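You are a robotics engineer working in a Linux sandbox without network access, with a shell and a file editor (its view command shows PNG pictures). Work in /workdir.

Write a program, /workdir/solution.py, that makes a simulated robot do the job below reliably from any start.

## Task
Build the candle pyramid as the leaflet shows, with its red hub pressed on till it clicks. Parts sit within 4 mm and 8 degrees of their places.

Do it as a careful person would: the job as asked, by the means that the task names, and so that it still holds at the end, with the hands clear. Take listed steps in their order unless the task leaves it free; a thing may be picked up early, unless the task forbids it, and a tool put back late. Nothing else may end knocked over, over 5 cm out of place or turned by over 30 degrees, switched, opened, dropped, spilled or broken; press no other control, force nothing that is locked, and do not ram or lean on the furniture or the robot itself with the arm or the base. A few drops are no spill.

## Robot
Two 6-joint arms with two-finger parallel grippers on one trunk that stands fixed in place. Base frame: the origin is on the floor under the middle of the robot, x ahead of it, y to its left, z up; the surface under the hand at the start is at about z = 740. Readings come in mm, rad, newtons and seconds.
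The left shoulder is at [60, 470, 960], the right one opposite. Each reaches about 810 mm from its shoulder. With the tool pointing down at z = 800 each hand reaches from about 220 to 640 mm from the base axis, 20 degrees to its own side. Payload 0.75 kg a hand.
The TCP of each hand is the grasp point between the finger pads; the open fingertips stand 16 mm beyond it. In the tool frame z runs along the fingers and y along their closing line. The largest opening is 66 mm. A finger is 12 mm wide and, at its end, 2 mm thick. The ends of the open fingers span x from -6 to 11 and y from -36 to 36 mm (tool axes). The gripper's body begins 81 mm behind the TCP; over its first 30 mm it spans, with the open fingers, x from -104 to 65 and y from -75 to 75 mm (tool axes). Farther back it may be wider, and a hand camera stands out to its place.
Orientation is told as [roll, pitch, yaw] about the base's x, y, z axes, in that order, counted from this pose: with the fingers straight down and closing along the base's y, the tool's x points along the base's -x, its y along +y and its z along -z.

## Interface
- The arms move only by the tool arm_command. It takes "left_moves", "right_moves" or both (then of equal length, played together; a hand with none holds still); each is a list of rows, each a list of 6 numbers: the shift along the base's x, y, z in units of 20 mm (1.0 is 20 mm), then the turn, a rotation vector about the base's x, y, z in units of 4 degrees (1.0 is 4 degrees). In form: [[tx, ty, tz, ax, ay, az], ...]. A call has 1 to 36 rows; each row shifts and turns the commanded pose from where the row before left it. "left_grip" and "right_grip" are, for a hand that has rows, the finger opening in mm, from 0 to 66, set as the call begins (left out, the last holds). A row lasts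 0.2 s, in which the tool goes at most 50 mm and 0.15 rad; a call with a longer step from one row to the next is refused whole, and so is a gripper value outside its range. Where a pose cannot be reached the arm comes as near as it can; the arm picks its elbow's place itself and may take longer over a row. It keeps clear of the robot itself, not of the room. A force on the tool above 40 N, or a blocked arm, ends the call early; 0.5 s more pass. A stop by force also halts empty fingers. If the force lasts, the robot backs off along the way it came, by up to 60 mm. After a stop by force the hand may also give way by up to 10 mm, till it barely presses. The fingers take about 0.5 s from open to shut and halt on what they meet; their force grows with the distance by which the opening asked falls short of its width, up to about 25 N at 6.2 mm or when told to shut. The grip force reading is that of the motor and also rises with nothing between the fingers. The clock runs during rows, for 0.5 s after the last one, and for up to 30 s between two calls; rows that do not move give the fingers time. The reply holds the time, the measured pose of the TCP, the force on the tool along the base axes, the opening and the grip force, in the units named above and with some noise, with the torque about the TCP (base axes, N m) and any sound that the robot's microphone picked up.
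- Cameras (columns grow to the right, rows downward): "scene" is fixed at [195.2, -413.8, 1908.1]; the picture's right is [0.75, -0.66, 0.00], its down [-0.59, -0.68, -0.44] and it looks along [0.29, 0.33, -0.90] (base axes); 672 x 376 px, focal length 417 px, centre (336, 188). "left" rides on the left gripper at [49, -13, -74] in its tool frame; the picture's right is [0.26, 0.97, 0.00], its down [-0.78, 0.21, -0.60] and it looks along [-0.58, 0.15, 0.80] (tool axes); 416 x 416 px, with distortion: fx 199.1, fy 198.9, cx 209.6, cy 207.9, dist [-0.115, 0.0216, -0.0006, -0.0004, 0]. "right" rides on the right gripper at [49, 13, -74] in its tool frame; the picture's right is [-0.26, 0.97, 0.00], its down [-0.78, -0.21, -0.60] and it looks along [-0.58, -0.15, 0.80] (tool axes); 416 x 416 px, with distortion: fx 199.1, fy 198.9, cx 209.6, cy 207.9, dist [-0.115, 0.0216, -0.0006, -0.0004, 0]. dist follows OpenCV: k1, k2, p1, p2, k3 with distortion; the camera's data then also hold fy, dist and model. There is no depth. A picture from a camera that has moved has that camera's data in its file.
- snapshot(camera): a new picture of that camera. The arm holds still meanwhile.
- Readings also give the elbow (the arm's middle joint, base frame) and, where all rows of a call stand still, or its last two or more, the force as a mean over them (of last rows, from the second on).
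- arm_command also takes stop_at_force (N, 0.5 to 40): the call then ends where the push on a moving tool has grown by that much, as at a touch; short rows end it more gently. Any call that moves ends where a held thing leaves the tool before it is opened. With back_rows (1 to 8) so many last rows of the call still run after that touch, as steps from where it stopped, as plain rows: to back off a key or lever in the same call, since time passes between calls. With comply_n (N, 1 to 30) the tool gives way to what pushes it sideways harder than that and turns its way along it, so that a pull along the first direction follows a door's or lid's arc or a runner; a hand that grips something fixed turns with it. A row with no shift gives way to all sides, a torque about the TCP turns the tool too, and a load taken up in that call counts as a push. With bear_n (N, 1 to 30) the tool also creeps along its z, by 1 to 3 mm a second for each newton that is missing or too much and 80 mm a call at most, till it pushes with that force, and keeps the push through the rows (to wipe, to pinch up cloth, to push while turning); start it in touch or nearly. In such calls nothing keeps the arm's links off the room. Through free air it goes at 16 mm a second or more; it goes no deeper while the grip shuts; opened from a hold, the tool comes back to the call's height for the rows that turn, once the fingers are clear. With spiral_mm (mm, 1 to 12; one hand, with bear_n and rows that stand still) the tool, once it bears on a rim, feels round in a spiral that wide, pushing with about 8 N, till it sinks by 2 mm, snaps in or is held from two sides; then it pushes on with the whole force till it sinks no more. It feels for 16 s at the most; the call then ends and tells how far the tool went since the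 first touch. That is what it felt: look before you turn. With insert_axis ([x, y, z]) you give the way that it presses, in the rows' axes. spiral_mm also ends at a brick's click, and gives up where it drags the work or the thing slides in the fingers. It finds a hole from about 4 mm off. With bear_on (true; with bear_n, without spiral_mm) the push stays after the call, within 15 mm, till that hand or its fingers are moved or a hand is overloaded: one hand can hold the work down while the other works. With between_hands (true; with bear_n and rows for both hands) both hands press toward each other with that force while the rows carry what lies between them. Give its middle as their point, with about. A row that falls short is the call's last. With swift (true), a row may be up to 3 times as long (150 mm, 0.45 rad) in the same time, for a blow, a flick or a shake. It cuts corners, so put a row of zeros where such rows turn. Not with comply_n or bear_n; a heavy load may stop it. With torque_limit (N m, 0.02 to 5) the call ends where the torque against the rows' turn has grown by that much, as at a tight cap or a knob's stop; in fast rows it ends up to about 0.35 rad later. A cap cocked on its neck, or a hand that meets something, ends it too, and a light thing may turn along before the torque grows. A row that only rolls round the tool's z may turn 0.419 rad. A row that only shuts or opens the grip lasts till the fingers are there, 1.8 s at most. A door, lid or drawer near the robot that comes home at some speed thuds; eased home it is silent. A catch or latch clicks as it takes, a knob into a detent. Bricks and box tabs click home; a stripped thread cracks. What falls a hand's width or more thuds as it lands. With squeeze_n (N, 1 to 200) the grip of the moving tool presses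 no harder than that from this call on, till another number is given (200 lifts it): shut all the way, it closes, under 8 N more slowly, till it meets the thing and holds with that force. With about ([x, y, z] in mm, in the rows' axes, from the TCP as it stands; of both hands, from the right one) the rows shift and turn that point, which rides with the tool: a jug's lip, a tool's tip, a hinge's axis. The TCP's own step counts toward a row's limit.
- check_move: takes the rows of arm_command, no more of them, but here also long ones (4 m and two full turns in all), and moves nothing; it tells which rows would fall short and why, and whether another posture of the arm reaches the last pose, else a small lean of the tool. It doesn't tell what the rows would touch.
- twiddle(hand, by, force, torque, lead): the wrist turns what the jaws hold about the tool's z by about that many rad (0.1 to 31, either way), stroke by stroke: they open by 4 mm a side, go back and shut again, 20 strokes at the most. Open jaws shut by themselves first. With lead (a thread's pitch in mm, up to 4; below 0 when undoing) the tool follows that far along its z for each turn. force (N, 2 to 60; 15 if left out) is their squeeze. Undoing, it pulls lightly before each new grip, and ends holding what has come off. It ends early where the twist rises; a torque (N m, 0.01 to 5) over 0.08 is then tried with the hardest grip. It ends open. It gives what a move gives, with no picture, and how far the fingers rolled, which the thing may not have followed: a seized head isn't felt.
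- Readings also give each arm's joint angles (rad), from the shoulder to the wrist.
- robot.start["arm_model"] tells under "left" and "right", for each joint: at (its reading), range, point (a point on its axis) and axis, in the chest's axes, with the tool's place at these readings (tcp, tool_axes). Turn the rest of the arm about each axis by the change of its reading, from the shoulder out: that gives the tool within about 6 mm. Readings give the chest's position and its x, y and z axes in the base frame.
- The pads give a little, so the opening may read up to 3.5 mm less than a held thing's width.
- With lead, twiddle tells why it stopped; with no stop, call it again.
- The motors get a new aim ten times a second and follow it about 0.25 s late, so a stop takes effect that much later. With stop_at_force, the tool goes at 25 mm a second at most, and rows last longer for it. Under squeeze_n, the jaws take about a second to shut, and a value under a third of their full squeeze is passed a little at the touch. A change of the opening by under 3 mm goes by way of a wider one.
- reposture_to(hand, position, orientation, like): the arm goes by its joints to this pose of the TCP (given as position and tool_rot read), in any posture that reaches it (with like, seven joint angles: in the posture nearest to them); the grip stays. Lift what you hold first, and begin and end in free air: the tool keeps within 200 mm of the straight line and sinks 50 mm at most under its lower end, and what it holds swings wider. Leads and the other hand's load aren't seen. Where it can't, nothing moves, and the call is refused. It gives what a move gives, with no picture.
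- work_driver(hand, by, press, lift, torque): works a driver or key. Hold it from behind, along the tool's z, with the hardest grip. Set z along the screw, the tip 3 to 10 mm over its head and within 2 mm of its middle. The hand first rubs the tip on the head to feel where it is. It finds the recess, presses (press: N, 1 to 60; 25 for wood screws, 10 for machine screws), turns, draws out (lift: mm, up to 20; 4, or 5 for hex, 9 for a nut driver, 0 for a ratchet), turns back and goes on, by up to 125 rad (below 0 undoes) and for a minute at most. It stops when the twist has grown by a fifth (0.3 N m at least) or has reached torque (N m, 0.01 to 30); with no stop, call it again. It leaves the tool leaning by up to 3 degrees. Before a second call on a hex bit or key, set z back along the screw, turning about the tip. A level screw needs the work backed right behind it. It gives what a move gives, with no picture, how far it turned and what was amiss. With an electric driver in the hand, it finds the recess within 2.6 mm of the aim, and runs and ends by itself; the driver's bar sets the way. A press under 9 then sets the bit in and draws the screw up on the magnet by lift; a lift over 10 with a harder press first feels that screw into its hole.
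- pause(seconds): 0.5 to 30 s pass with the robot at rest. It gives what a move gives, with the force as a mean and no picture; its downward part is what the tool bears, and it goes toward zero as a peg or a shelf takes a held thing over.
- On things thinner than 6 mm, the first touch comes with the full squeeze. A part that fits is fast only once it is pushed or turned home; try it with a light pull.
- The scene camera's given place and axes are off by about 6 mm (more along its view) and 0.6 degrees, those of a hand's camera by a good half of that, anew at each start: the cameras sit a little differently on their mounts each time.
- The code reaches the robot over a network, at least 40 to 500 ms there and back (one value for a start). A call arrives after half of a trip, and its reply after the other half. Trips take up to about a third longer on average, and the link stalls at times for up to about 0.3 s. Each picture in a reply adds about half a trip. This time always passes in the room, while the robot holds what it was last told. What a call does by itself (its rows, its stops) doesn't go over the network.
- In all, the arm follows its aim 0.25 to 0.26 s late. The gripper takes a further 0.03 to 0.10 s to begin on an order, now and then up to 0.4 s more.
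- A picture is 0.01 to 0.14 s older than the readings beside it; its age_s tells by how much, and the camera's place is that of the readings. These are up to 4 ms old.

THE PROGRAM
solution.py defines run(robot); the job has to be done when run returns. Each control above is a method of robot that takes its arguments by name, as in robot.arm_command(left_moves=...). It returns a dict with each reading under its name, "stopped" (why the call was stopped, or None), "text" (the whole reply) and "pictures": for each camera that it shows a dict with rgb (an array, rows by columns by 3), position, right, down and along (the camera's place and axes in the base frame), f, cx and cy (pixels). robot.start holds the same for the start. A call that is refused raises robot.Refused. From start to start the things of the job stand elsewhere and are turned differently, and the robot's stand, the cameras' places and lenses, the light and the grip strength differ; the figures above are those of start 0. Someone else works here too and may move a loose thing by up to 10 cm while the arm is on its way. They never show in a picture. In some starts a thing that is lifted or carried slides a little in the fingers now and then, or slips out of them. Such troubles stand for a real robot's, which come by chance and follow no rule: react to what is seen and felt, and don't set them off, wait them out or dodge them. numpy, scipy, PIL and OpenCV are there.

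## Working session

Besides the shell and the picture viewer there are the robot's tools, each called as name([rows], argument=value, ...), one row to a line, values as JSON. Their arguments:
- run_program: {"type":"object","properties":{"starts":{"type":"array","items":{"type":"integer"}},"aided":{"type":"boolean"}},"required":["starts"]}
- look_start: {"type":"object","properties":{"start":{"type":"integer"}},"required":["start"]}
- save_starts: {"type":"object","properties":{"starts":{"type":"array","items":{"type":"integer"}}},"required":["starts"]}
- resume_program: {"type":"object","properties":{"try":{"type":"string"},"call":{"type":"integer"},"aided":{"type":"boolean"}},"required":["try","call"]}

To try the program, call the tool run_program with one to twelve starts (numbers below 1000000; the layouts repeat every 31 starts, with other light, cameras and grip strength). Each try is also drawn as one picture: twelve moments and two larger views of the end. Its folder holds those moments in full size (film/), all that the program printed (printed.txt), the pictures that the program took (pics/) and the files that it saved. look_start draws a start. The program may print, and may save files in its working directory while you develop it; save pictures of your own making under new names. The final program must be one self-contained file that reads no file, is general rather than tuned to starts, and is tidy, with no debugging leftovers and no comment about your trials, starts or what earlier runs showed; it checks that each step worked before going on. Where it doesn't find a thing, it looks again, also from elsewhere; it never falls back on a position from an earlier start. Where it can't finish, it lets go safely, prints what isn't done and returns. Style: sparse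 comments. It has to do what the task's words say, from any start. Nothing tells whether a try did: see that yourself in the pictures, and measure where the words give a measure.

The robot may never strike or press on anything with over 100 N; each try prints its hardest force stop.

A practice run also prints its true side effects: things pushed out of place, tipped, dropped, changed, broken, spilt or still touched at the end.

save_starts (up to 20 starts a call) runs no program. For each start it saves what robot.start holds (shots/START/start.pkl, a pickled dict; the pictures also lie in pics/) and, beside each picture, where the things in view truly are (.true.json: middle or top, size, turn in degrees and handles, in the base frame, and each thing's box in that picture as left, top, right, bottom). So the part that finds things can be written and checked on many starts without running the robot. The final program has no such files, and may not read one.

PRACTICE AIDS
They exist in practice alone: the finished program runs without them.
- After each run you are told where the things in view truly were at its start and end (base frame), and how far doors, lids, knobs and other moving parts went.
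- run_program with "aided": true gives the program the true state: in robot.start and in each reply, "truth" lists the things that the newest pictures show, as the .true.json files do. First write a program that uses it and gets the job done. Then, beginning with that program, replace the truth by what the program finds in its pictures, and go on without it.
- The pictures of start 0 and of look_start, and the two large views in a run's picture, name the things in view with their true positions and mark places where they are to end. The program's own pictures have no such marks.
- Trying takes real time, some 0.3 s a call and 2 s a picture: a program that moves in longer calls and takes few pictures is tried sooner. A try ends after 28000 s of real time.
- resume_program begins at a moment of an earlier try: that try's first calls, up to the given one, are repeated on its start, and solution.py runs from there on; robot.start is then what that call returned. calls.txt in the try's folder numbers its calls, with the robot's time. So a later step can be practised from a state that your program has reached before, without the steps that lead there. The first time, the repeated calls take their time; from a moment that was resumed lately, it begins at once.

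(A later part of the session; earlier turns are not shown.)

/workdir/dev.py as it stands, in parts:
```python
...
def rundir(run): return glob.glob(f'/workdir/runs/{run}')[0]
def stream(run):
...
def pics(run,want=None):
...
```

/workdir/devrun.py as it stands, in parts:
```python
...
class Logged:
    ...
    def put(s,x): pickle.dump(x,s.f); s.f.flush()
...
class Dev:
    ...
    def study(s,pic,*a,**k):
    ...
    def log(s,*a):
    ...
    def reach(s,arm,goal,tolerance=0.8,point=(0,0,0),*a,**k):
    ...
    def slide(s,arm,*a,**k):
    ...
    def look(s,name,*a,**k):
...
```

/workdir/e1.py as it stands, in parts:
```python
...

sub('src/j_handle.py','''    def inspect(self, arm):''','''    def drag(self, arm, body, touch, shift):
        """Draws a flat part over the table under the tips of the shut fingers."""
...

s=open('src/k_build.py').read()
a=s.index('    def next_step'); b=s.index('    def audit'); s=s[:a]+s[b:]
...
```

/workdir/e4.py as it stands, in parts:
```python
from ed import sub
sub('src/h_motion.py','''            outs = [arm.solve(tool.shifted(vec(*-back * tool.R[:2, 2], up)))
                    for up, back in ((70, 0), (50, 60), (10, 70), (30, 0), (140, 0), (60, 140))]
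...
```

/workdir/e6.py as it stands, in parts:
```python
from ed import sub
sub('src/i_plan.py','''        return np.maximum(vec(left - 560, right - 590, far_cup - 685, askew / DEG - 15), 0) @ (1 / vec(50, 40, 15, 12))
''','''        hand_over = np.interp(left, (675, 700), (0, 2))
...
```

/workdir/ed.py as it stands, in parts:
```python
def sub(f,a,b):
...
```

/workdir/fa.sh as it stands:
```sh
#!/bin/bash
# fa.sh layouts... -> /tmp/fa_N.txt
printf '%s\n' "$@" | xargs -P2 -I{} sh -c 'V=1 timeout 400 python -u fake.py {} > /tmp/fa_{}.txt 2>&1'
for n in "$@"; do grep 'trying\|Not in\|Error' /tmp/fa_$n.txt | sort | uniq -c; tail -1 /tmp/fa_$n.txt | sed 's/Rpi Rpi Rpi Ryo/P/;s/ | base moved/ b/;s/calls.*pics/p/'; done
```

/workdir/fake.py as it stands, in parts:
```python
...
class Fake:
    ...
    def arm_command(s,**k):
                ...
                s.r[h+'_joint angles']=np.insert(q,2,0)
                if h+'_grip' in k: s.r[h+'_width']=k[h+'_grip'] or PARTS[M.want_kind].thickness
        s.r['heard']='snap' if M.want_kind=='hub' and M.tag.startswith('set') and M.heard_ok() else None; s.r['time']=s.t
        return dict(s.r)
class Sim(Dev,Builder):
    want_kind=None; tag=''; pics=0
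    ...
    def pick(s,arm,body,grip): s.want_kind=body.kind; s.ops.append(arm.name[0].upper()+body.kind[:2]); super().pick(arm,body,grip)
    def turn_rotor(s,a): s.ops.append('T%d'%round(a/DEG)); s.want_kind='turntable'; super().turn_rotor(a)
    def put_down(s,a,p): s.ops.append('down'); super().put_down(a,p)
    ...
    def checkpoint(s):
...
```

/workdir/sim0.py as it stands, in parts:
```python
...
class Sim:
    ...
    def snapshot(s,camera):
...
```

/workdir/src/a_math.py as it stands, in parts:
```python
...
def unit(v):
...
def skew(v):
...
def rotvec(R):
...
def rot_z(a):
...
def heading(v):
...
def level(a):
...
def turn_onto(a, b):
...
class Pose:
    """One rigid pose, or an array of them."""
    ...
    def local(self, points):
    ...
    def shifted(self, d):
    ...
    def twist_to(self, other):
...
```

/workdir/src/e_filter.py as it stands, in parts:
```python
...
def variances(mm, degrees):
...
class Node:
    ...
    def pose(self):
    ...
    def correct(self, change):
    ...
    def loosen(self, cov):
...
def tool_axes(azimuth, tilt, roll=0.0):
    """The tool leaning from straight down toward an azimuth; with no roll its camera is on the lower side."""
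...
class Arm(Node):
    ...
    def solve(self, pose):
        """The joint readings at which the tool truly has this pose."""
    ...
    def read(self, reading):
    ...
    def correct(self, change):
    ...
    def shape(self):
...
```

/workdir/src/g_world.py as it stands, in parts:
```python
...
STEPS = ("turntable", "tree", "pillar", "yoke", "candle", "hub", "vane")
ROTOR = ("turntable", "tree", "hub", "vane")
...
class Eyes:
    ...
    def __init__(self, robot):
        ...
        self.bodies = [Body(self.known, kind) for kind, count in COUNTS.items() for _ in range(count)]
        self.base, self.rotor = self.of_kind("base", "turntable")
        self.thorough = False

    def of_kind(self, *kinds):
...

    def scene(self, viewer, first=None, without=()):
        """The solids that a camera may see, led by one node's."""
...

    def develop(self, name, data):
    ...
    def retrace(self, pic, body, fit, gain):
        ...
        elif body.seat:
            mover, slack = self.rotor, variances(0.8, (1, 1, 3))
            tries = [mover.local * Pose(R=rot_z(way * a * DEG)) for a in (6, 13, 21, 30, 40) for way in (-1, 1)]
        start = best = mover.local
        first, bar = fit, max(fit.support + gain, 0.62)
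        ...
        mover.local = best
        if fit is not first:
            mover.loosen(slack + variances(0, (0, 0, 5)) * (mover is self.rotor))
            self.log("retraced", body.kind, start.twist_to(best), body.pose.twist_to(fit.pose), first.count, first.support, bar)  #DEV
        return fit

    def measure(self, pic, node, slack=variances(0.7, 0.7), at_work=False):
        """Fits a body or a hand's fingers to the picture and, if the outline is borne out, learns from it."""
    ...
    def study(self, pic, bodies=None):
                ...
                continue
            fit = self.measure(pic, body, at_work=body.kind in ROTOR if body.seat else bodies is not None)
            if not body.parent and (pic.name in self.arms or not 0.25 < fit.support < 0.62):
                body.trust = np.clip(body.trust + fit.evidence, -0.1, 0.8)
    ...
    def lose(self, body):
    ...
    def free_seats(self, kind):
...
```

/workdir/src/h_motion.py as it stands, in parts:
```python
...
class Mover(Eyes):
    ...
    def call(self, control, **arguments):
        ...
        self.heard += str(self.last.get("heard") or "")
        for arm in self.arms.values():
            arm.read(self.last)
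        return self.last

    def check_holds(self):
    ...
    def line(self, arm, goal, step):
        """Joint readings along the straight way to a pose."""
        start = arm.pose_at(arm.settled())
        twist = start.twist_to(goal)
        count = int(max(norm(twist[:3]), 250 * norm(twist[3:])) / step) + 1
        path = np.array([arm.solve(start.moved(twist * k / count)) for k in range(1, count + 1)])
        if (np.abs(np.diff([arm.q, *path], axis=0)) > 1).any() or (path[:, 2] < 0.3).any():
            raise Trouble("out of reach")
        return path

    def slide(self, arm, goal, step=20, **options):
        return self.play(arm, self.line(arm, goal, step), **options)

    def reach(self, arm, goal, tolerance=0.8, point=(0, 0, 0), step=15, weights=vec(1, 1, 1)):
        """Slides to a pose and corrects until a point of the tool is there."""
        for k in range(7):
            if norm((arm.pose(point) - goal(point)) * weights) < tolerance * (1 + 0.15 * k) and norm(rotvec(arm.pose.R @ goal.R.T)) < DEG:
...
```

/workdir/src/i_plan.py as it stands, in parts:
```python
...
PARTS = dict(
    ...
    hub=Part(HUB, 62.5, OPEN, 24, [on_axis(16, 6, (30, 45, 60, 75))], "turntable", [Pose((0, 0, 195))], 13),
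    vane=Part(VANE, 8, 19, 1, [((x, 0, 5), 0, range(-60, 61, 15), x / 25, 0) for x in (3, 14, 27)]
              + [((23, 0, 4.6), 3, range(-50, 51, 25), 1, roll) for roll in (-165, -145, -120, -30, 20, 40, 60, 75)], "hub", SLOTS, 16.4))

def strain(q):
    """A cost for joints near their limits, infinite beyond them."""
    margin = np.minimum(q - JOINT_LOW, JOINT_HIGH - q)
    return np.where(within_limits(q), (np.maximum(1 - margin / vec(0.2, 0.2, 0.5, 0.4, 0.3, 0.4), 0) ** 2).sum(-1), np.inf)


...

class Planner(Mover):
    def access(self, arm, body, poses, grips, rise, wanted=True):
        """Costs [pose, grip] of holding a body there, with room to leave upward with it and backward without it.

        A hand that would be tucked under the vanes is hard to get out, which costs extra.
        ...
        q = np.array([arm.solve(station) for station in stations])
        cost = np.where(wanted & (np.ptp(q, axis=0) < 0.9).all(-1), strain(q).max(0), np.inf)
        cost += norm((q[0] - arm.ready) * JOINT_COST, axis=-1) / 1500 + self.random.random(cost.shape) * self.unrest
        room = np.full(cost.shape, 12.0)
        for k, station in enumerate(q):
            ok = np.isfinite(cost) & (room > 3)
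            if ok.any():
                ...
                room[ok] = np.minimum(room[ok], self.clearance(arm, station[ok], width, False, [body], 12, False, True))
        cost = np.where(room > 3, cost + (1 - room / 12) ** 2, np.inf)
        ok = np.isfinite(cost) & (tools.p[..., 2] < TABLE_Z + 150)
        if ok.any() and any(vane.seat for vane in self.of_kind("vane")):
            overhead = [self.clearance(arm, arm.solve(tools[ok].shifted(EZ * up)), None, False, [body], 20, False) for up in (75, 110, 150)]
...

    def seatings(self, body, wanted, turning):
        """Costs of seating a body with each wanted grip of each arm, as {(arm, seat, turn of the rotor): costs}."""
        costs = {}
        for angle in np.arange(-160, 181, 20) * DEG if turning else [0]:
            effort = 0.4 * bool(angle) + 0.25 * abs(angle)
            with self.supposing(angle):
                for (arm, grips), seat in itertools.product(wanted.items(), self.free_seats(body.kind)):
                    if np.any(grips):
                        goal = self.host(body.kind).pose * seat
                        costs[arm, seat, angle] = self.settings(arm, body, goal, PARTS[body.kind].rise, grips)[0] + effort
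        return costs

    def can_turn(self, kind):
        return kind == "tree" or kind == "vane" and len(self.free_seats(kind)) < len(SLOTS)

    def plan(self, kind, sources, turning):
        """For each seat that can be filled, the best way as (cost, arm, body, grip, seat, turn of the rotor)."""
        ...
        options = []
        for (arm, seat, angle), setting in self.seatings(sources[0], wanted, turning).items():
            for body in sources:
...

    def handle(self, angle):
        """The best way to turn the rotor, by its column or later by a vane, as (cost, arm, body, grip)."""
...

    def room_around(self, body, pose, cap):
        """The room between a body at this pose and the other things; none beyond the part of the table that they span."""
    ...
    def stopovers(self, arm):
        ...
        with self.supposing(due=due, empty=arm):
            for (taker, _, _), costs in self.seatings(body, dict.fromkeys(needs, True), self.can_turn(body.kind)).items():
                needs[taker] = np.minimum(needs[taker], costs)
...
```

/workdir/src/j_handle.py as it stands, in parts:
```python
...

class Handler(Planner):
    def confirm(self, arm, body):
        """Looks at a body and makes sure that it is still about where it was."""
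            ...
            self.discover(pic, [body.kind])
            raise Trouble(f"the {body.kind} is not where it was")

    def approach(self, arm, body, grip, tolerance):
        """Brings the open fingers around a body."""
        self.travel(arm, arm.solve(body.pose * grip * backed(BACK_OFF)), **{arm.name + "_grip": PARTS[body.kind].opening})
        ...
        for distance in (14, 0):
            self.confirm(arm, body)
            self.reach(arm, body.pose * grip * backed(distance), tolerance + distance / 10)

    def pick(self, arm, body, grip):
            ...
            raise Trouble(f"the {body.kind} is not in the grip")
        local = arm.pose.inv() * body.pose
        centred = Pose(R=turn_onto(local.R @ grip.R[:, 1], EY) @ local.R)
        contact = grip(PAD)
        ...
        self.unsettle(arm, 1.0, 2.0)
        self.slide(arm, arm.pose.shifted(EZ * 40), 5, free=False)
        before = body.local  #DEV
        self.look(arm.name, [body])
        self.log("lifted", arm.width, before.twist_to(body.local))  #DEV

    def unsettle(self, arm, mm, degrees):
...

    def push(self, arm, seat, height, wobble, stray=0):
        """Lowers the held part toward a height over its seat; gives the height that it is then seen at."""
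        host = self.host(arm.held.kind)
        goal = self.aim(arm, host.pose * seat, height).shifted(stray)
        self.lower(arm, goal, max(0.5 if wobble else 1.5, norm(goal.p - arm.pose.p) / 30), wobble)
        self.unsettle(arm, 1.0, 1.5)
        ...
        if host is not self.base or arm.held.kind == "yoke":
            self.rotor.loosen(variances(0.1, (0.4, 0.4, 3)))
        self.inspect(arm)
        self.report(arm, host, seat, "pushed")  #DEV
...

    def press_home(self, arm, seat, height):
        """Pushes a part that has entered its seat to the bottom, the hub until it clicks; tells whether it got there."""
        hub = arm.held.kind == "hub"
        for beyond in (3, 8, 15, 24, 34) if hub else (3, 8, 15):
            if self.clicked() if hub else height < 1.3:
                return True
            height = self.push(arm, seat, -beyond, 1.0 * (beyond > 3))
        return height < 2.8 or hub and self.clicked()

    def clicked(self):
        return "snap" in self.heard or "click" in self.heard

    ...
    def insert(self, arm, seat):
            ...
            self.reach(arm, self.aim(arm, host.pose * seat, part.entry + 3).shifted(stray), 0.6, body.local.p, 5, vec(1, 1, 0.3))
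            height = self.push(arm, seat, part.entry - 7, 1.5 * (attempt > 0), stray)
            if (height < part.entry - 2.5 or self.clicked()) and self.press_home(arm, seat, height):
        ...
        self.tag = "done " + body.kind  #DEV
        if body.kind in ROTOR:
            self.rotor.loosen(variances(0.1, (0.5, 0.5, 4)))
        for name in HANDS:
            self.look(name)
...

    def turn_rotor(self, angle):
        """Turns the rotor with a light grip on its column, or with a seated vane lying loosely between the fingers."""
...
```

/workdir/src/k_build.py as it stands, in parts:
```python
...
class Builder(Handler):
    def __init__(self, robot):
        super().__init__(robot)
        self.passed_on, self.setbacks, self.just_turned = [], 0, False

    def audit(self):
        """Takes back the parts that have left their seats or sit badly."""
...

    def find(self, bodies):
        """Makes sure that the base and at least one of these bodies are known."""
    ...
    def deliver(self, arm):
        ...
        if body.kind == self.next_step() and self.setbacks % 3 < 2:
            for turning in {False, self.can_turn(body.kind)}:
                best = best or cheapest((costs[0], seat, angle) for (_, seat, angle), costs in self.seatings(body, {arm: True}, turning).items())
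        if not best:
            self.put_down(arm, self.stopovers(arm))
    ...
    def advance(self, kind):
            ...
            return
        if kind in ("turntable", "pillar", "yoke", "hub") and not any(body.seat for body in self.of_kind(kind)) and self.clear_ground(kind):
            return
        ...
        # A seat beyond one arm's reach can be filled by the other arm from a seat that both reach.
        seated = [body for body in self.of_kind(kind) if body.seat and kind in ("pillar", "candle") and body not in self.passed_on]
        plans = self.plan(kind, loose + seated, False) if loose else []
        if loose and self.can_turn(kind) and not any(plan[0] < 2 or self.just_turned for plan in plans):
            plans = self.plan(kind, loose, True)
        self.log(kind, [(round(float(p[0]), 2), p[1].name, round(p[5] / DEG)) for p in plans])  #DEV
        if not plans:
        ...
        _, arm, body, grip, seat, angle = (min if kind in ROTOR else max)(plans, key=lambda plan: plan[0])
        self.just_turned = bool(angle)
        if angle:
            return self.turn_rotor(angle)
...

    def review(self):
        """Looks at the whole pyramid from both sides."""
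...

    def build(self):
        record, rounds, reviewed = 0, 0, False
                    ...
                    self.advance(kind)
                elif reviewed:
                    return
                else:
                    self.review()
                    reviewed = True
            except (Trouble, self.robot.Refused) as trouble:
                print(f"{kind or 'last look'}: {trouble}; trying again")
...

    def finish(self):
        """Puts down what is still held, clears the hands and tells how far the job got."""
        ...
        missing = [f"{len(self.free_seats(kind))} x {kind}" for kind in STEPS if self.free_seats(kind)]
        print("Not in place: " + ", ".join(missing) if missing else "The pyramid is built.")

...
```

View /workdir/v/a.png

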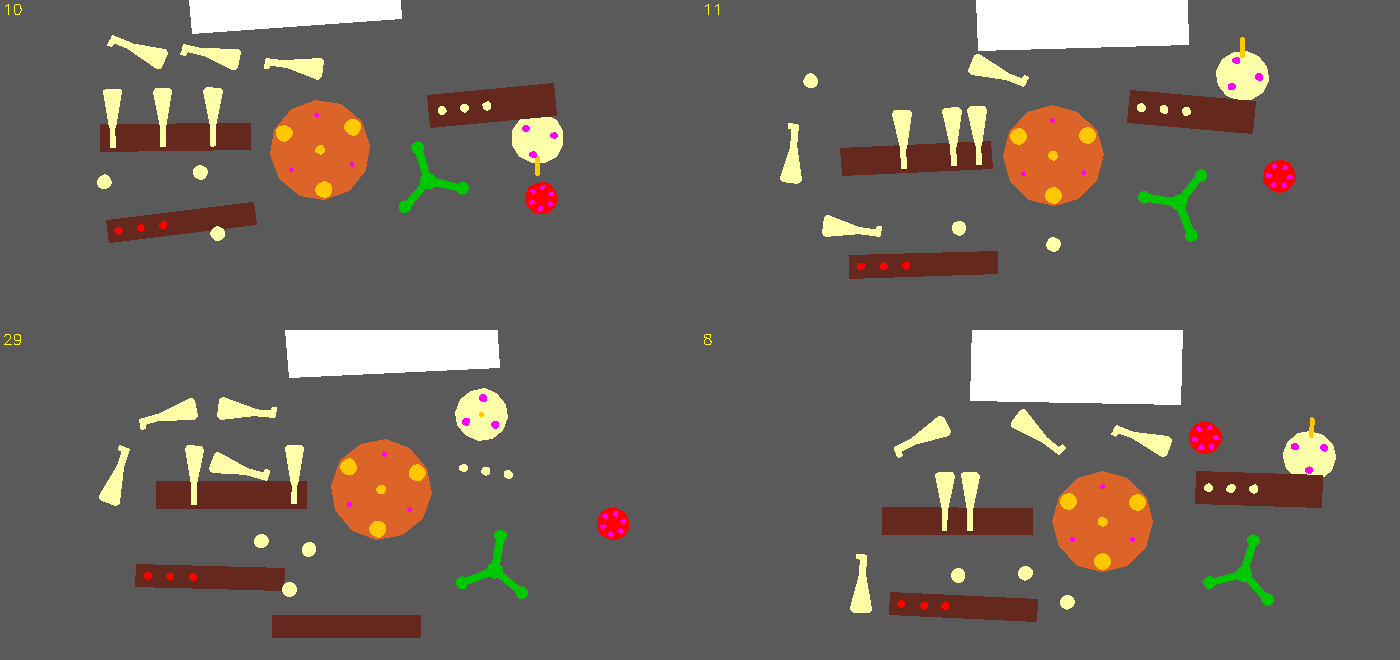

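```bash
cd /workdir && rm -rf src_bak2 && cp -r src src_bak2 && cat > p1.py <<'E'
from ed import sub
G,H,I,J,K='src/g_world.py','src/h_motion.py','src/i_plan.py','src/j_handle.py','src/k_build.py'
# ---- seeing
sub(G,'''        self.base, self.rotor = self.of_kind("base", "turntable")
''','''        self.base, self.hub, self.rotor = self.of_kind("base", "hub", "turntable")
''')
sub(G,'''    def scene(self, viewer, first=None, without=()):''','''    def seated(self, *kinds):
        return [body for body in self.of_kind(*kinds) if body.seat]

    def sway(self, degrees, turn, lean=(0, 0)):
        """Allows for the rotor having turned, and having leaned over together with the yoke and the pillars."""
        slopes = np.zeros((len(self.known.cov), 2))
        for body in self.seated("turntable", "pillar", "yoke") if self.seated("yoke") else [self.rotor]:
            slopes[body.index] = np.vstack([-skew(150 * EZ), 0 * np.eye(3)] if body.kind == "yoke" else [0 * np.eye(3), np.eye(3)])[:, :2]
            body.correct(slopes[body.index] @ lean)
            body.loosen(variances((0.3, 0.3, 0.1), 0.3) * degrees ** 2)
        self.known.cov += slopes @ slopes.T * (degrees * DEG) ** 2
        self.rotor.loosen(variances(0, (0, 0, turn)))

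    def upright(self, pose):
        """Where something on the rotor would be if the rotor did not lean."""
        rotor = self.rotor.local
        return self.base.pose * Pose((0, 0, rotor.p[2]), turn_onto(rotor.R[:, 2], EZ) @ rotor.R) * self.rotor.pose.inv() * pose

    def wheel_turn(self, pic):
        """The turn of the rotor that best lays the seated vanes on the cream in a picture."""
        blades = np.vstack([vane.pose([(x, 0, 4.8) for x in (65, 80, 95)]) for vane in self.seated("vane")])
        angles = np.arange(-120, 121, 2) * DEG
        points = (self.rotor.pose * Pose(R=rot_z(angles)))(self.rotor.pose.local(blades))
        score = pic.lookup(pic.chance(CREAM) + 0.6 * pic.chance(BLACK), points, 0.6).sum(1) / 3
        return angles[(np.convolve(score, np.ones(5) / 5, "same") - 0.35 * np.abs(angles)).argmax()]

    def scene(self, viewer, first=None, without=()):''')
sub(G,'''            mover, slack = self.rotor, variances(0.8, (1, 1, 3))
            tries = [mover.local * Pose(R=rot_z(way * a * DEG)) for a in (6, 13, 21, 30, 40) for way in (-1, 1)]
''','''            mover, slack = self.rotor, variances((4, 4, 0.8) if body.pose.p[2] > TABLE_Z + 150 else 0.8, (1, 1, 3))
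            angles = [0, self.wheel_turn(pic)] if self.seated("vane") else vec(6, -6, 13, -13, 21, -21, 30, -30, 40, -40) * DEG
            tries = [mover.local * Pose(R=rot_z(angle)) for angle in angles]
''')
sub(G,'''        if fit is not first:
            mover.loosen(slack + variances(0, (0, 0, 5)) * (mover is self.rotor))
''','''        if fit is not first:
            if mover is self.rotor:
                self.sway(1.5, 6)
            else:
                mover.loosen(slack)
''')
sub(G,'''            fit = self.measure(pic, body, at_work=body.kind in ROTOR if body.seat else bodies is not None)
''','''            fit = self.measure(pic, body, at_work=body.kind in ROTOR if body.seat else bodies is not None or body is self.base)
''')
# ---- planning
sub(I,'''x / 25, 0) for x in (3, 14, 27)]''','''(x / 19) ** 2, 0) for x in (3, 12, 21)]''')
sub(I,'''def strain(q):
    """A cost for joints near their limits, infinite beyond them."""
    margin = np.minimum(q - JOINT_LOW, JOINT_HIGH - q)
    return np.where(within_limits(q), (np.maximum(1 - margin / vec(0.2, 0.2, 0.5, 0.4, 0.3, 0.4), 0) ** 2).sum(-1), np.inf)
''','''def strain(q, spare=0.0):
    """A cost for joints near their limits, infinite beyond them."""
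    margin = np.minimum(q - JOINT_LOW, JOINT_HIGH - q)
    cost = np.maximum(1 - margin / vec(0.2, 0.2, 0.6, 0.4, 0.3, 0.4), 0) ** 2 @ vec(1, 1, 2, 1, 1, 1)
    return np.where((margin > -spare).all(-1), cost, np.inf)
''')
sub(I,'''        cost = np.where(wanted & (np.ptp(q, axis=0) < 0.9).all(-1), strain(q).max(0), np.inf)
''','''        spare, least = (0.04, 1) if body is arm.held else (0, 3)
        cost = np.where(wanted & (np.ptp(q, axis=0) < 0.9).all(-1), strain(q, spare).max(0), np.inf)
''')
sub(I,"ok = np.isfinite(cost) & (room > 3)","ok = np.isfinite(cost) & (room > least)")
sub(I,"cost = np.where(room > 3, cost","cost = np.where(room > least, cost")
sub(I,'''if ok.any() and any(vane.seat for vane in self.of_kind("vane")):''','''if ok.any() and self.seated("vane"):''')
sub(I,'''        costs = {}
        for angle in np.arange(-160, 181, 20) * DEG if turning else [0]:
            effort = 0.4 * bool(angle) + 0.25 * abs(angle)
            with self.supposing(angle):
                for (arm, grips), seat in itertools.product(wanted.items(), self.free_seats(body.kind)):
                    if np.any(grips):
                        goal = self.host(body.kind).pose * seat
                        costs[arm, seat, angle] = self.settings(arm, body, goal, PARTS[body.kind].rise, grips)[0] + effort
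        return costs

    def can_turn(self, kind):
        return kind == "tree" or kind == "vane" and len(self.free_seats(kind)) < len(SLOTS)

    def plan(self, kind, sources, turning):''','''        costs, tried = {}, set()
        for angle in sorted(np.arange(-160, 181, 20) * DEG, key=abs) if self.can_turn(body.kind) else [0]:
            effort = (0.4 + 0.6 * self.turns) * bool(angle) + 0.2 * abs(angle)
            with self.supposing(angle):
                for (arm, grips), seat in itertools.product(wanted.items(), self.free_seats(body.kind)):
                    direction = arm, round((heading(seat.p) + angle) / DEG) % 360
                    if np.any(grips) and direction not in tried:
                        tried.add(direction)
                        goal = self.host(body.kind).pose * seat
                        costs[arm, seat, angle] = self.settings(arm, body, goal, PARTS[body.kind].rise, grips)[0] + effort
        return costs

    def can_turn(self, kind):
        return kind == "tree" or kind == "vane" and bool(self.seated(kind))

    def plan(self, kind, sources):''')
sub(I,"def seatings(self, body, wanted, turning):","def seatings(self, body, wanted):")
sub(I,"self.seatings(sources[0], wanted, turning)","self.seatings(sources[0], wanted)")
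sub(I,"self.seatings(body, dict.fromkeys(needs, True), self.can_turn(body.kind))","self.seatings(body, dict.fromkeys(needs, True))")
a=open(I).read(); i=a.index('    def handle(self, angle):'); j=a.index('    def room_around(')
open(I,'w').write(a[:i]+'''    def twisting(self, arm, angle):
        """The best grip for turning the rotor by its column, as (cost, arm, grip)."""
        rotor, part = self.rotor, PARTS["turntable"]
        grips = part.turns[:, None] * part.grips
        cost, start = np.broadcast_to(part.costs, grips.p.shape[:-1]), arm.solve(rotor.pose * grips)
        for share in (0, 0.5, 1.1):
            with self.supposing(angle * share):
                cost = cost + self.access(arm, rotor, rotor.pose * part.turns, part.grips, 0, np.isfinite(cost)) / 2
                cost[np.abs(arm.solve(rotor.pose * grips) - start).max(-1) > 2.2] = np.inf
        return cost.min(), arm, grips[np.unravel_index(cost.argmin(), cost.shape)]

    def nudging(self, arm, angle):
        """The best way for shut fingers to push a seated vane round, as (cost, arm, poses of the tool)."""
        way = np.sign(angle)
        gaps = [heading(vane.pose.R[:, 0]) - way * 30 * DEG for vane in self.seated("vane")]
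        gap, azimuth, tilt, roll = combinations(gaps, np.arange(-90, 91, 30) * DEG, vec(15, 30, 45) * DEG, np.arange(4) * np.pi / 2)
        arcs = np.linspace(0, angle + way * 14 * DEG, 7)
        tools = Pose(self.hub.pose((0, 0, 33)) + 100 * level(gap + arcs[:, None]), tool_axes(azimuth, tilt, roll)) * Pose((-1, 0, 16))
        stations = [(arcs[k], arm.solve(tools[k] * backed(back))) for k, back in ((0, 0), (6, 0), (2, 0), (4, 0), (0, 60), (6, 60))]
        q = np.array([station for _, station in stations])
        cost = np.where((np.ptp(q, axis=0) < 1.2).all(-1), strain(q).max(0) + norm((q[0] - arm.ready) * JOINT_COST, axis=-1) / 1000, np.inf)
        room = np.full(len(cost), 12.0)
        for arc, station in stations:
            ok = np.isfinite(cost) & (room > 5)
            with self.supposing(arc):
                room[ok] = np.minimum(room[ok], self.clearance(arm, station[ok], 0, False, (), 12, False) if ok.any() else 0)
        cost = np.where(room > 5, cost + 2 * (1 - room / 12) ** 2 + self.random.random(len(cost)) * self.unrest, np.inf)
        return cost.min(), arm, tools[:, cost.argmin()]

'''+a[j:])
sub(I,'''class Planner(Mover):
''','''class Planner(Mover):
    turns = 0

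''')
# ---- handling
sub(J,'''            raise Trouble(f"the {body.kind} is not where it was")

''','''            raise Trouble(f"the {body.kind} is not where it was")
        return pic

''')
sub(J,'''        self.confirm(arm, body)
        self.log("at grip"''','''        before = self.confirm(arm, body)
        self.log("at grip"''')
sub(J,'''        local = arm.pose.inv() * body.pose
        centred''','''        local, place, racked = arm.pose.inv() * body.pose, body.pose, body.kind in RACKS and not body.seat and body.pose.tilt() < 8 * DEG
        centred''')
sub(J,'''        self.slide(arm, arm.pose.shifted(EZ * 40), 5, free=False)
        before = body.local  #DEV
        self.look(arm.name, [body])
        self.log("lifted", arm.width, before.twist_to(body.local))  #DEV
''','''        start = arm.pose
        if racked:
            self.slide(arm, self.aim(arm, Pose(place.p, turn_onto(place.R[:, 2], EZ) @ place.R), 3), 1.5, free=False, settle=0)
        self.slide(arm, arm.pose.shifted(EZ * 38), 5, free=False)
        was = body.local  #DEV
        after = self.look(arm.name, [body])
        self.log("lifted", arm.width, was.twist_to(body.local))  #DEV
        if racked and rack_follows(before, after, vec(*place.p[:2], TABLE_Z + RACKS[body.kind].corners[:, 2].max())):
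            self.slide(arm, start, 3, free=False)
            body.put(None, place, variances((4, 4, 1), (2, 2, 4)))
            arm.held = None
            self.let_go(arm, part.opening)
            raise Trouble(f"the {body.kind} sticks in its rack")
''')
sub(J,'''class Handler(Planner):
''','''def rack_follows(before, after, top):
    """Whether the rack around a point has kept its place in a hand's pictures, although the hand has risen."""
    points = top + np.column_stack(combinations(np.arange(-80, 81, 4.0), np.arange(-80, 81, 4.0), [0]))
    views = (before, points), (after, points), (after, (after.pose * before.pose.inv())(points))
    was, stays, follows = (pic.lookup(pic.chance(RACK) + pic.chance(WOOD), at[None])[0] for pic, at in views)
    seen = np.all([pic.lookup(pic.chance(BLACK), at[None], 1.0)[0] < 0.3 for pic, at in views], 0)
    return np.abs(was - follows)[seen].sum() + 5 < 0.7 * np.abs(was - stays)[seen].sum()


class Handler(Planner):
''')
sub(J,'''    def push(self, arm, seat, height, wobble, stray=0):
        """Lowers the held part toward a height over its seat; gives the height that it is then seen at."""
        host = self.host(arm.held.kind)
        goal = self.aim(arm, host.pose * seat, height).shifted(stray)
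''','''    def push(self, arm, seat, goal, wobble):
        """Lowers the held part toward a pose of the tool; gives the height over its seat that it is then seen at."""
        host = self.host(arm.held.kind)
''')
sub(J,'''            self.rotor.loosen(variances(0.1, (0.4, 0.4, 3)))
''','''            self.sway(0.5, 3)
''')
a=open(J).read(); i=a.index('    def press_home('); j=a.index('    def clicked(')
open(J,'w').write(a[:i]+'''    def press_home(self, arm, seat, height):
        """Pushes a part that has entered its seat to the bottom, the hub until it clicks; tells whether it got there."""
        kind = arm.held.kind
        for beyond in (3, 8, 15, 24, 34) if kind == "hub" else (3, 8, 15):
            if self.clicked() if kind == "hub" else height < 1.3:
                return True
            place = self.host(kind).pose * seat
            height = self.push(arm, seat, self.aim(arm, self.upright(place) if kind in ("hub", "vane") else place, -beyond), 1.0 * (beyond > 3))
        return height < 2.8 or kind == "hub" and self.clicked()

'''+a[j:])
sub(J,"height = self.push(arm, seat, part.entry - 7, 1.5 * (attempt > 0), stray)","height = self.push(arm, seat, self.aim(arm, host.pose * seat, part.entry - 7).shifted(stray), 1.5 * (attempt > 0))")
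sub(J,'''        if body.kind in ROTOR:
            self.rotor.loosen(variances(0.1, (0.5, 0.5, 4)))
''','''        self.turns = 0
        if body.kind in (*ROTOR, "yoke"):
            self.sway(1, 4)
''')
a=open(J).read(); i=a.index('    def turn_rotor(')
open(J,'w').write(a[:i]+'''    def twist(self, arm, grip, angle):
        """Turns the rotor with a light grip on its column."""
        self.approach(arm, self.rotor, grip, 1.5)
        self.grip(arm, 0, squeeze_n=5)
        angles = np.linspace(0, angle, int(abs(angle) / DEG / 3) + 3)[1:]
        self.play(arm, arm.solve(self.base.pose * turned(angles) * self.rotor.local * grip), free=False, settle=3)
        self.relax(arm)
        self.let_go(arm, PARTS["turntable"].opening)

    def nudge(self, arm, tools):
        """Dips the shut fingers between two vanes and takes them along an arc."""
        self.travel(arm, arm.solve(tools[0] * backed(60)), **{arm.name + "_grip": 0})
        self.look(arm.name)
        eased = tools[6].shifted(10 * unit(tools[5].p - tools[6].p))
        path = [arm.q]
        for tool in (tools[0] * backed(60), *tools, eased, eased * backed(60)):
            path += list(joint_line(path[-1], arm.solve(tool), 9))
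        if not self.play(arm, np.array(path[1:]), free=False):
            raise Trouble("the arm was stopped")

    def turn_rotor(self, angle):
        self.tag = "turn"  #DEV
        by_vane = bool(self.seated("vane"))
        self.turns += 1
        for step in np.clip(angle, *vec(-1, 1) * (125 if by_vane else 80) * DEG) * vec(1, 0.75, 0.5, 0.3):
            best = cheapest((self.nudging if by_vane else self.twisting)(arm, step) for arm in self.arms.values() if not arm.held)
            if best:
                break
        else:
            raise Trouble("the rotor is out of reach")
        self.turns -= step != angle
        _, arm, way = best
        before = self.rotor.local  #DEV
        self.park(self.other(arm))
        self.nudge(arm, way) if by_vane else self.twist(arm, way, step)
        self.rotor.local = turned(step) * self.rotor.local
        self.sway(1, 5)
        pic = self.develop(arm.name, self.robot.snapshot(camera=arm.name)["pictures"][arm.name])
        if by_vane:
            self.rotor.local = self.rotor.local * turned(self.wheel_turn(pic))
            self.log("scan", before.twist_to(self.rotor.local))  #DEV
        self.study(pic)
        self.log("turned", arm.name, step / DEG, before.twist_to(self.rotor.local))  #DEV

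    def straighten(self):
        """Takes hold of a seated vane and brings the leaning rotor back over the middle, where it stays."""
        self.tag = "straighten"  #DEV
        taking = self.taking(self.seated("vane"))
        if not taking:
            return self.turn_rotor(30 * DEG)
        _, arm, body, grip = taking
        body.failures += 1
        self.approach(arm, body, grip, 1.2)
        self.grip(arm, 0, squeeze_n=6)
        self.reach(arm, arm.pose.shifted((self.upright(body.pose).p - body.pose.p) * (1, 1, 0)), 1.2, step=1.5)
        self.sway(1.5, 4, rotvec(turn_onto(self.rotor.local.R[:, 2], EZ))[:2])
        self.let_go(arm, PARTS["vane"].opening)
        self.look(arm.name)
''')
# ---- the job
sub(K,"self.passed_on, self.setbacks, self.just_turned = [], 0, False","self.passed_on, self.setbacks = [], 0")
sub(K,'''            for turning in {False, self.can_turn(body.kind)}:
                best = best or cheapest((costs[0], seat, angle) for (_, seat, angle), costs in self.seatings(body, {arm: True}, turning).items())
''','''            best = cheapest((costs[0] + bool(angle), seat, angle) for (_, seat, angle), costs in self.seatings(body, {arm: True}).items())
''')
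sub(K,'''        plans = self.plan(kind, loose + seated, False) if loose else []
        if loose and self.can_turn(kind) and not any(plan[0] < 2 or self.just_turned for plan in plans):
            plans = self.plan(kind, loose, True)
''','''        plans = self.plan(kind, loose + seated) if loose else []
''')
sub(K,'''        self.just_turned = bool(angle)
''','')
sub(K,'''and not any(body.seat for body in self.of_kind(kind)) and self.clear_ground''','''and not self.seated(kind) and self.clear_ground''')
sub(K,'''        seated = [body for body in self.of_kind(kind) if body.seat and kind in''','''        seated = [body for body in self.seated(kind) if kind in''')
sub(K,'''                elif reviewed:
                    return
                else:
                    self.review()
                    reviewed = True
''','''                elif not reviewed:
                    self.review()
                    reviewed = True
                elif self.lean() > 3:
                    reviewed = False
                    self.straighten()
                else:
                    return
''')
sub(K,'''    def review(self):''','''    def lean(self):
        return norm(self.base.pose.local(self.hub.pose.p)[:2])

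    def review(self):''')
sub(K,'''        for arm in self.arms.values():
            self.view(arm, self.base.pose((0, 0, 130)), 290, 30 * DEG)
            self.look(arm.name)
''','''        self.tag = "review"  #DEV
        self.sway(1, 1)
        for arm in self.arms.values():
            self.view(arm, self.base.pose((0, 0, 130)), 290, 30 * DEG)
            self.look(arm.name)
            self.log("lean", self.base.pose.local(self.hub.pose.p))  #DEV
''')
E
python p1.py && cat > t49.py <<'E'
from devrun import *
# rack check on recorded picks
for run in sys.argv[1:]:
    out=open(rundir(run)+'/out.txt').read().split('\n'); s=run[-3:]
    N=[(int(a.split()[0]),int(b.split()[0])) for a,b in zip([l for l in out if ' closed ' in l],[l for l in out if ' lifted ' in l])]
    A=[int(l.split()[0]) for l in out if ' at grip ' in l]; B=[int(l.split()[0]) for l in out if ' lifted ' in l]
    pairs=[(max(a for a in A if a<b),b) for b in B]; want={x for p in pairs for x in p}
    P={p.i:p for p in pics(run,lambda i,r:i in want)}
    for a,b in pairs:
        k=P[b].tag.split()[-1]
        if k not in RACKS: continue
        i=[i for i,x in enumerate(P[b].bodies) if x[4] in HANDS][0]; place=P[a].bodies[i][2]
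        if place.tilt()>8*DEG or P[a].bodies[i][4]: continue
        before,after=P[a],P[b]; top=vec(*place.p[:2],TABLE_Z+RACKS[k].corners[:,2].max())
        points = top + np.column_stack(combinations(np.arange(-80, 81, 4.0), np.arange(-80, 81, 4.0), [0]))
        views = (before, points), (after, points), (after, (after.pose * before.pose.inv())(points))
        was, stays, follows = (pic.lookup(pic.chance(RACK) + pic.chance(WOOD), at[None])[0] for pic, at in views)
        seen = np.all([pic.lookup(pic.chance(BLACK), at[None], 1.0)[0] < 0.3 for pic, at in views], 0)
        s+=' %s%d:%d/%d%s'%(k[0],b,np.abs(was-follows)[seen].sum(),np.abs(was-stays)[seen].sum(),'!'*bool(rack_follows(before,after,top)))
    print(s)
E
python t49.py 029_start1{86,88,89,94,95,97} 029_start20{0,4}
```

```text
186 p238:209/94 p274:312/84 p311:287/53 c398:112/85 c477:80/75 c508:168/129 v630:119/52 v671:97/63 v796:325/97
188 p201:136/89 p249:189/70 p282:235/42 c365:109/82 c432:83/60 c478:70/70 v550:389/106 v591:83/44 v649:72/46
189 p266:135/73 p302:177/32 p348:262/83 c435:47/10 c505:41/24 c560:30/12 v675:78/32 v711:112/46 v738:144/57 v829:100/47
194 p246:236/98 p286:276/118 p322:238/64 c410:93/67 c450:77/51 c496:81/123! v675:148/55 v860:328/87
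195 p186:106/41 p234:259/68 p271:212/51 c354:60/41 c467:62/57 c522:37/67! v708:51/133!
197 p201:243/83 p233:280/90 p264:212/51 c342:153/119 c383:96/126 c417:129/141 v484:499/139 v690:523/131 v752:405/334
200 p175:253/119 p210:318/114 p257:311/81 c328:81/48 c363:48/54 c398:53/87! v505:95/43 v542:131/63
204 p178:127/58 p224:179/94 p262:248/81 c343:35/24 c433:46/22 c482:60/40 v571:82/168!
```

```bash
cd /workdir && cat > t49.py <<'E'
from devrun import *
def meas(before,after,top,shape,pose):
    points = top + np.column_stack(combinations(np.arange(-80, 81, 4.0), np.arange(-80, 81, 4.0), [0]))
    views = (before, points), (after, points), (after, (after.pose * before.pose.inv())(points))
    was, stays, follows = (pic.lookup(pic.chance(TABLE), at[None])[0] for pic, at in views)
    seen = np.all([pic.lookup(pic.chance(BLACK), at[None], 1.0)[0] < 0.3 for pic, at in views], 0)
    for _,at in views[1:]:
        rays=at-after.pose.p; seen&=cast([(shape,pose)],after.pose.p,rays/norm(rays,axis=1,keepdims=True))[1]<0
    return np.abs(was-follows)[seen].sum(),np.abs(was-stays)[seen].sum()
for run in sys.argv[1:]:
    out=open(rundir(run)+'/out.txt').read().split('\n'); s=run[-3:]
    A=[int(l.split()[0]) for l in out if ' at grip ' in l]; B=[int(l.split()[0]) for l in out if ' lifted ' in l]
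    pairs=[(max(a for a in A if a<b),b) for b in B]; want={x for p in pairs for x in p}
    P={p.i:p for p in pics(run,lambda i,r:i in want)}
    for a,b in pairs:
        k=P[b].tag.split()[-1]
        if k not in RACKS: continue
        i=[i for i,x in enumerate(P[b].bodies) if x[4] in HANDS][0]; place=P[a].bodies[i][2]
        if place.tilt()>8*DEG or P[a].bodies[i][4]: continue
        top=vec(*place.p[:2],TABLE_Z+RACKS[k].corners[:,2].max())
        f,st=meas(P[a],P[b],top,*P[b].bodies[i][1:3]); s+=' %s%d/%d%s'%(k[0],f,st,'!'*bool(f+5<.7*st))
    print(s)
E
python t49.py 029_start1{86,88,89,94,95,97} 029_start20{0,4}
```

```text
186 p178/73 p302/78 p362/117 c147/100 c142/107 c207/115 v260/104 v135/53 v314/40
188 p118/73 p216/72 p302/106 c62/34 c107/96 c108/73 v296/67 v138/77 v110/78
189 p175/61 p191/57 p300/143 c19/6 c53/35 c22/13 v209/175 v226/89 v250/48 v155/86
194 p285/118 p335/117 p422/150 c137/95 c170/112 c138/116 v180/100 v287/33
195 p137/63 p296/101 p279/115 c17/6 c39/33 c29/40 v160/199
197 p306/33 p431/56 p318/49 c222/101 c155/116 c105/69 v387/90 v507/72 v243/323
200 p256/125 p377/104 p378/101 c98/32 c85/99 c102/95 v218/114 v248/66
204 p180/84 p164/91 p170/73 c49/40 c67/41 c81/32 v234/169
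```

```bash
cd /workdir && sed -i 's/pic.lookup(pic.chance(TABLE), at\[None\])/pic.lookup(pic.chance(RACK)+pic.chance(WOOD), at[None])/; s/np.arange(-80, 81, 4.0), np.arange(-80, 81, 4.0)/np.arange(-60, 61, 3.0), np.arange(-90, 91, 3.0)/' t49.py && python t49.py 029_start1{86,88,89,94,95,97} 029_start20{0,4}
```

```text
186 p416/136 p509/73 p480/61 c84/64 c84/79 c183/98 v151/75 v119/70 v610/108
188 p246/92 p299/78 p400/34 c182/93 c138/66 c96/93 v780/169 v153/49 v94/45
189 p255/62 p332/27 p413/93 c86/16 c60/25 c65/17 v120/25 v192/60 v245/60 v177/38
194 p433/125 p468/145 p366/52 c156/55 c129/54 c137/166 v244/73 v654/114
195 p208/63 p412/76 p342/35 c90/31 c92/49 c53/58 v79/221!
197 p463/101 p440/81 p386/59 c231/107 c126/131 c195/181 v938/227 v992/210 v690/473
200 p477/153 p476/86 p501/79 c120/32 c66/36 c83/83 v128/24 v205/86
204 p238/69 p279/83 p382/78 c60/38 c84/33 c53/32 v102/315!
```

```bash
cd /workdir && cat > p2.py <<'E'
from ed import sub
G,H,I,J,K='src/g_world.py','src/h_motion.py','src/i_plan.py','src/j_handle.py','src/k_build.py'
a=open(J).read(); i=a.index('def rack_follows('); j=a.index('class Handler(')
open(J,'w').write(a[:i]+'''def rack_follows(before, after, top, held):
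    """Whether the rack around a point has kept its place in a hand's pictures, although the hand has risen."""
    points = top + np.column_stack(combinations(np.arange(-60, 61, 3.0), np.arange(-90, 91, 3.0), [0]))
    views = (before, points), (after, points), (after, (after.pose * before.pose.inv())(points))
    was, stays, follows = (pic.lookup(pic.chance(RACK) + pic.chance(WOOD), at[None])[0] for pic, at in views)
    seen = np.all([pic.lookup(pic.chance(BLACK), at[None], 1.0)[0] < 0.3 for pic, at in views], 0)
    for rays in (at - after.pose.p for _, at in views[1:]):
        seen &= cast([(held.shape, held.pose)], after.pose.p, rays / norm(rays, axis=1, keepdims=True))[1] < 0
    return np.abs(was - follows)[seen].sum() + 8 < 0.6 * np.abs(was - stays)[seen].sum()


'''+a[j:])
sub(J,"RACKS[body.kind].corners[:, 2].max())):","RACKS[body.kind].corners[:, 2].max()), body):")
sub(J,'''        pic = self.develop(arm.name, self.robot.snapshot(camera=arm.name)["pictures"][arm.name])
        if by_vane:
            self.rotor.local = self.rotor.local * turned(self.wheel_turn(pic))
            self.log("scan", before.twist_to(self.rotor.local))  #DEV
        self.study(pic)
''','''        self.look(arm.name)
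''')
a=open(K).read(); i=a.index('    def audit('); j=a.index('    def find(')
open(K,'w').write(a[:i]+'''    def sits_badly(self, body):
        askew = norm(body.seat.local(body.local.p) * (0.7, 0.7, 1)) > 3.5 or body.local.tilt() > 9 * DEG
        return askew and body.kind in ("tree", "candle", "vane") and body.failures < 3

    def audit(self):
        """Takes back the parts that, also at a second look, have left their seats or sit badly."""
        doubtful = [body for body in self.seated(*STEPS) if body.trust < 0 or self.sits_badly(body)]
        for body in doubtful:
            self.log("doubt", body.kind, body.trust, body.seat.local(body.local.p), body.local.tilt() / DEG)  #DEV
            body.put(body.parent, Pose(body.seat.p, turn_onto(body.local.R[:, 2], EZ) @ body.local.R), variances(2, 3))
            body.trust = 0.1
        if doubtful and not self.base.lost:
            self.base.loosen(variances((3, 3, 0), (0, 0, 3)))
            self.review()
        for body in doubtful:
            if body.trust < 0:
                self.lose(body)
            elif self.sits_badly(body):
                self.log("sits badly", body.kind, body.seat.local(body.local.p), body.local.tilt() / DEG)  #DEV
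                body.seat = None
                body.failures += 1

'''+a[j:])
sub(K,'''        for arm in self.arms.values():
            self.view(arm, self.base.pose((0, 0, 130)), 290, 30 * DEG)
            self.look(arm.name)
            self.log("lean", self.base.pose.local(self.hub.pose.p))  #DEV
            self.park(arm)
''','''        for arm in self.arms.values():
            if not arm.held:
                self.view(arm, self.base.pose((0, 0, 120)), 280, 25 * DEG)
                self.look(arm.name)
                self.log("lean", self.base.pose.local(self.hub.pose.p))  #DEV
                self.park(arm)
''')
a=open(K).read(); i=a.index('    def build('); j=a.index('    def finish(')
open(K,'w').write(a[:i]+'''    def proceed(self):
        """Does the next piece of work; tells whether all is done."""
        self.audit()
        holder, kind = next((arm for arm in self.arms.values() if arm.held), None), self.next_step()
        reviewed, self.reviewed = self.reviewed, False
        if holder:
            self.deliver(holder)
        elif kind:
            self.advance(kind)
        elif not reviewed:
            self.review()
            self.reviewed = True
        elif self.lean() > 3:
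            self.straighten()
        else:
            return True
        return False

    def build(self):
        record, rounds = 0, 0
        with contextlib.suppress(Trouble, self.robot.Refused):
            self.survey()
        while rounds < 20 and self.setbacks < 9:
            self.checkpoint()  #DEV
            if len(self.seated(*STEPS)) > record:
                record, rounds, self.setbacks = len(self.seated(*STEPS)), 0, 0
            rounds += 1
            self.unrest = min(0.4 * self.setbacks, 1.5)
            try:
                if self.proceed():
                    return
            except (Trouble, self.robot.Refused) as trouble:
                print(f"{self.next_step() or 'last look'}: {trouble}; trying again")
                self.setbacks += 1
                self.withdraw()

'''+a[j:])
sub(K,"self.passed_on, self.setbacks = [], 0","self.passed_on, self.setbacks, self.reviewed = [], 0, False")
sub(K,'''        print("Not in place: "''','''        missing += ["the rotor leans"] * bool(not missing and self.lean() > 4)
        print("Not in place: "''')
E
python p2.py && sed -i "s/def turn_rotor(s,a): s.ops.append('T%d'%round(a\/DEG)); s.want_kind='turntable'/def turn_rotor(s,a): s.ops.append('T%d'%round(a\/DEG)); s.want_kind='turntable'/" fake.py && python - <<'E'
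s=open('/workdir/fake.py').read()
s=s.replace("class Sim(Dev,Builder):","import dev; dev.rack_follows=lambda *a:False\nclass Sim(Dev,Builder):")
s=s.replace("k[h+'_grip'] or PARTS[M.want_kind].thickness","k[h+'_grip'] or PARTS[M.want_kind].thickness*('squeeze_n' in k)")
open('/workdir/fake.py','w').write(s)
E
time ./fa.sh 0 2 8 14
```

```text
0 Lba down Rtu Ltr Ltr T100 Ltr P Lca Rca Lca Lca Rhu Lva Lva Lva T-80 Lva Lva Lva down Lva b 63 p 287 t 1034 cpu 41
2 Rtu Ltr Rtr Ltr P Lca Rca Lca Lca Rhu Lva Lva Lva T-60 Lva Lva Lva down T-60 Lva b 0 p 280 t 974 cpu 39
8 Rba down Rva down Rtu Ltr Ltr Rtr P Lca Rca Lca Rhu Rva Lva Lva T-60 Lva Lva down T-80 Lva Rva down T-60 Rva b 44 p 288 t 1088 cpu 45
14 Rtu Rtr Ltr Ltr P Rca Lca Lca Rhu Rva Lva Lva T-40 Lva Lva T-40 Lva b 0 p 262 t 946 cpu 34
real	1m27.884s
user	2m42.210s
sys	0m2.427s
```

```bash
cd /workdir && cat > stat.py <<'E'
from devrun import *
import collections
C=collections.Counter(); n=0
for run in sys.argv[1:]:
    S=stream(run); tag=''; pend=[]; n+=1
    for e in S:
        if e[0]=='pic':
            tag=e[2]['tag'].split(' ')[0]
            for p in pend: C[tag,p]+=1
            pend=[]
        elif e[0]=='snapshot': pend.append('pic')
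        elif e[0]=='arm_command':
            m=e[1].get('left_moves') or e[1].get('right_moves'); pend.append('grip' if len(m)==1 else 'small' if len(m)<=3 else 'move'); pend+=['rows']*len(m)
for t in sorted({t for t,_ in C}): print('%-10s'%t,{k:round(C[t,k]/n) for k in ('pic','small','move','grip','rows')})
E
mv stat.py cstat.py; python cstat.py 029_start186 029_start189; head -5 runs/029_start186/calls.txt | cut -c1-200; tail -2 runs/029_start186/calls.txt | cut -c1-200; grep -h ' over \| pushed ' runs/029_start189/out.txt | grep -o ' e[0-9.>]*' | tr '\n' ' ' | cut -c1-1500; ls -l --time-style=full-iso runs/029_start1*/log.pks runs/029_start1*/ck_[0-9][0-9].pkl | awk '{print $7,$9}' | cut -c1-8,19-
```

```text
           {'pic': 14, 'small': 2, 'move': 18, 'grip': 0, 'rows': 348}
done       {'pic': 40, 'small': 0, 'move': 24, 'grip': 38, 'rows': 256}
down       {'pic': 7, 'small': 10, 'move': 14, 'grip': 10, 'rows': 182}
pick       {'pic': 90, 'small': 105, 'move': 70, 'grip': 46, 'rows': 1264}
set        {'pic': 174, 'small': 118, 'move': 110, 'grip': 3, 'rows': 2032}
turn       {'pic': 10, 'small': 17, 'move': 17, 'grip': 10, 'rows': 350}
1 1.4 s arm_command
2 4.7 s arm_command
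3 6.1 s arm_command
4 11.1 s arm_command
5 11.3 s snapshot
945 1641.5 s snapshot
946 1645.3 s arm_command
 e1.7  e1.3>1.8>2.1>3.4>1.9>0.5  e1.4  e1.2>0.8  e1.0  e2.0>2.4>0.8  e1.4  e0.9  e1.5>1.9>2.8>1.6>1.4>0.5  e4.3>0.8  e1.9>0.8  e2.4>1.1  e0.4  e1.8  e2.6>1.5>1.5>1.2  e3.4>3.5>2.4  e2.2>1.3>1.0  e1.6  e2.9>2.7>1.4  e3.5>2.1>1.1  e1.1  e1.0>1.7>3.6>2.0  e3.3>2.6>2.4  e6.0>1.9  e4.5>1.8 
01:20:03 runs/029_start186/ck_35.pkl
01:21:13 runs/029_start186/ck_58.pkl
01:23:09 runs/029_start186/ck_99.pkl
02:07:27 runs/029_start186/log.pks
01:18:45 runs/029_start188/ck_34.pkl
01:20:45 runs/029_start188/ck_70.pkl
02:07:35 runs/029_start188/log.pks
01:18:54 runs/029_start189/ck_35.pkl
01:20:09 runs/029_start189/ck_56.pkl
01:21:47 runs/029_start189/ck_92.pkl
02:00:43 runs/029_start189/log.pks
01:18:28 runs/029_start194/ck_17.pkl
01:19:53 runs/029_start194/ck_46.pkl
01:20:37 runs/029_start194/ck_66.pkl
01:21:16 runs/029_start194/ck_75.pkl
02:24:31 runs/029_start194/log.pks
01:17:35 runs/029_start195/ck_17.pkl
01:20:06 runs/029_start195/ck_59.pkl
01:21:55 runs/029_start195/ck_93.pkl
02:13:27 runs/029_start195/log.pks
01:19:40 runs/029_start197/ck_29.pkl
01:21:32 runs/029_start197/ck_67.pkl
02:12:27 runs/029_start197/log.pks
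```

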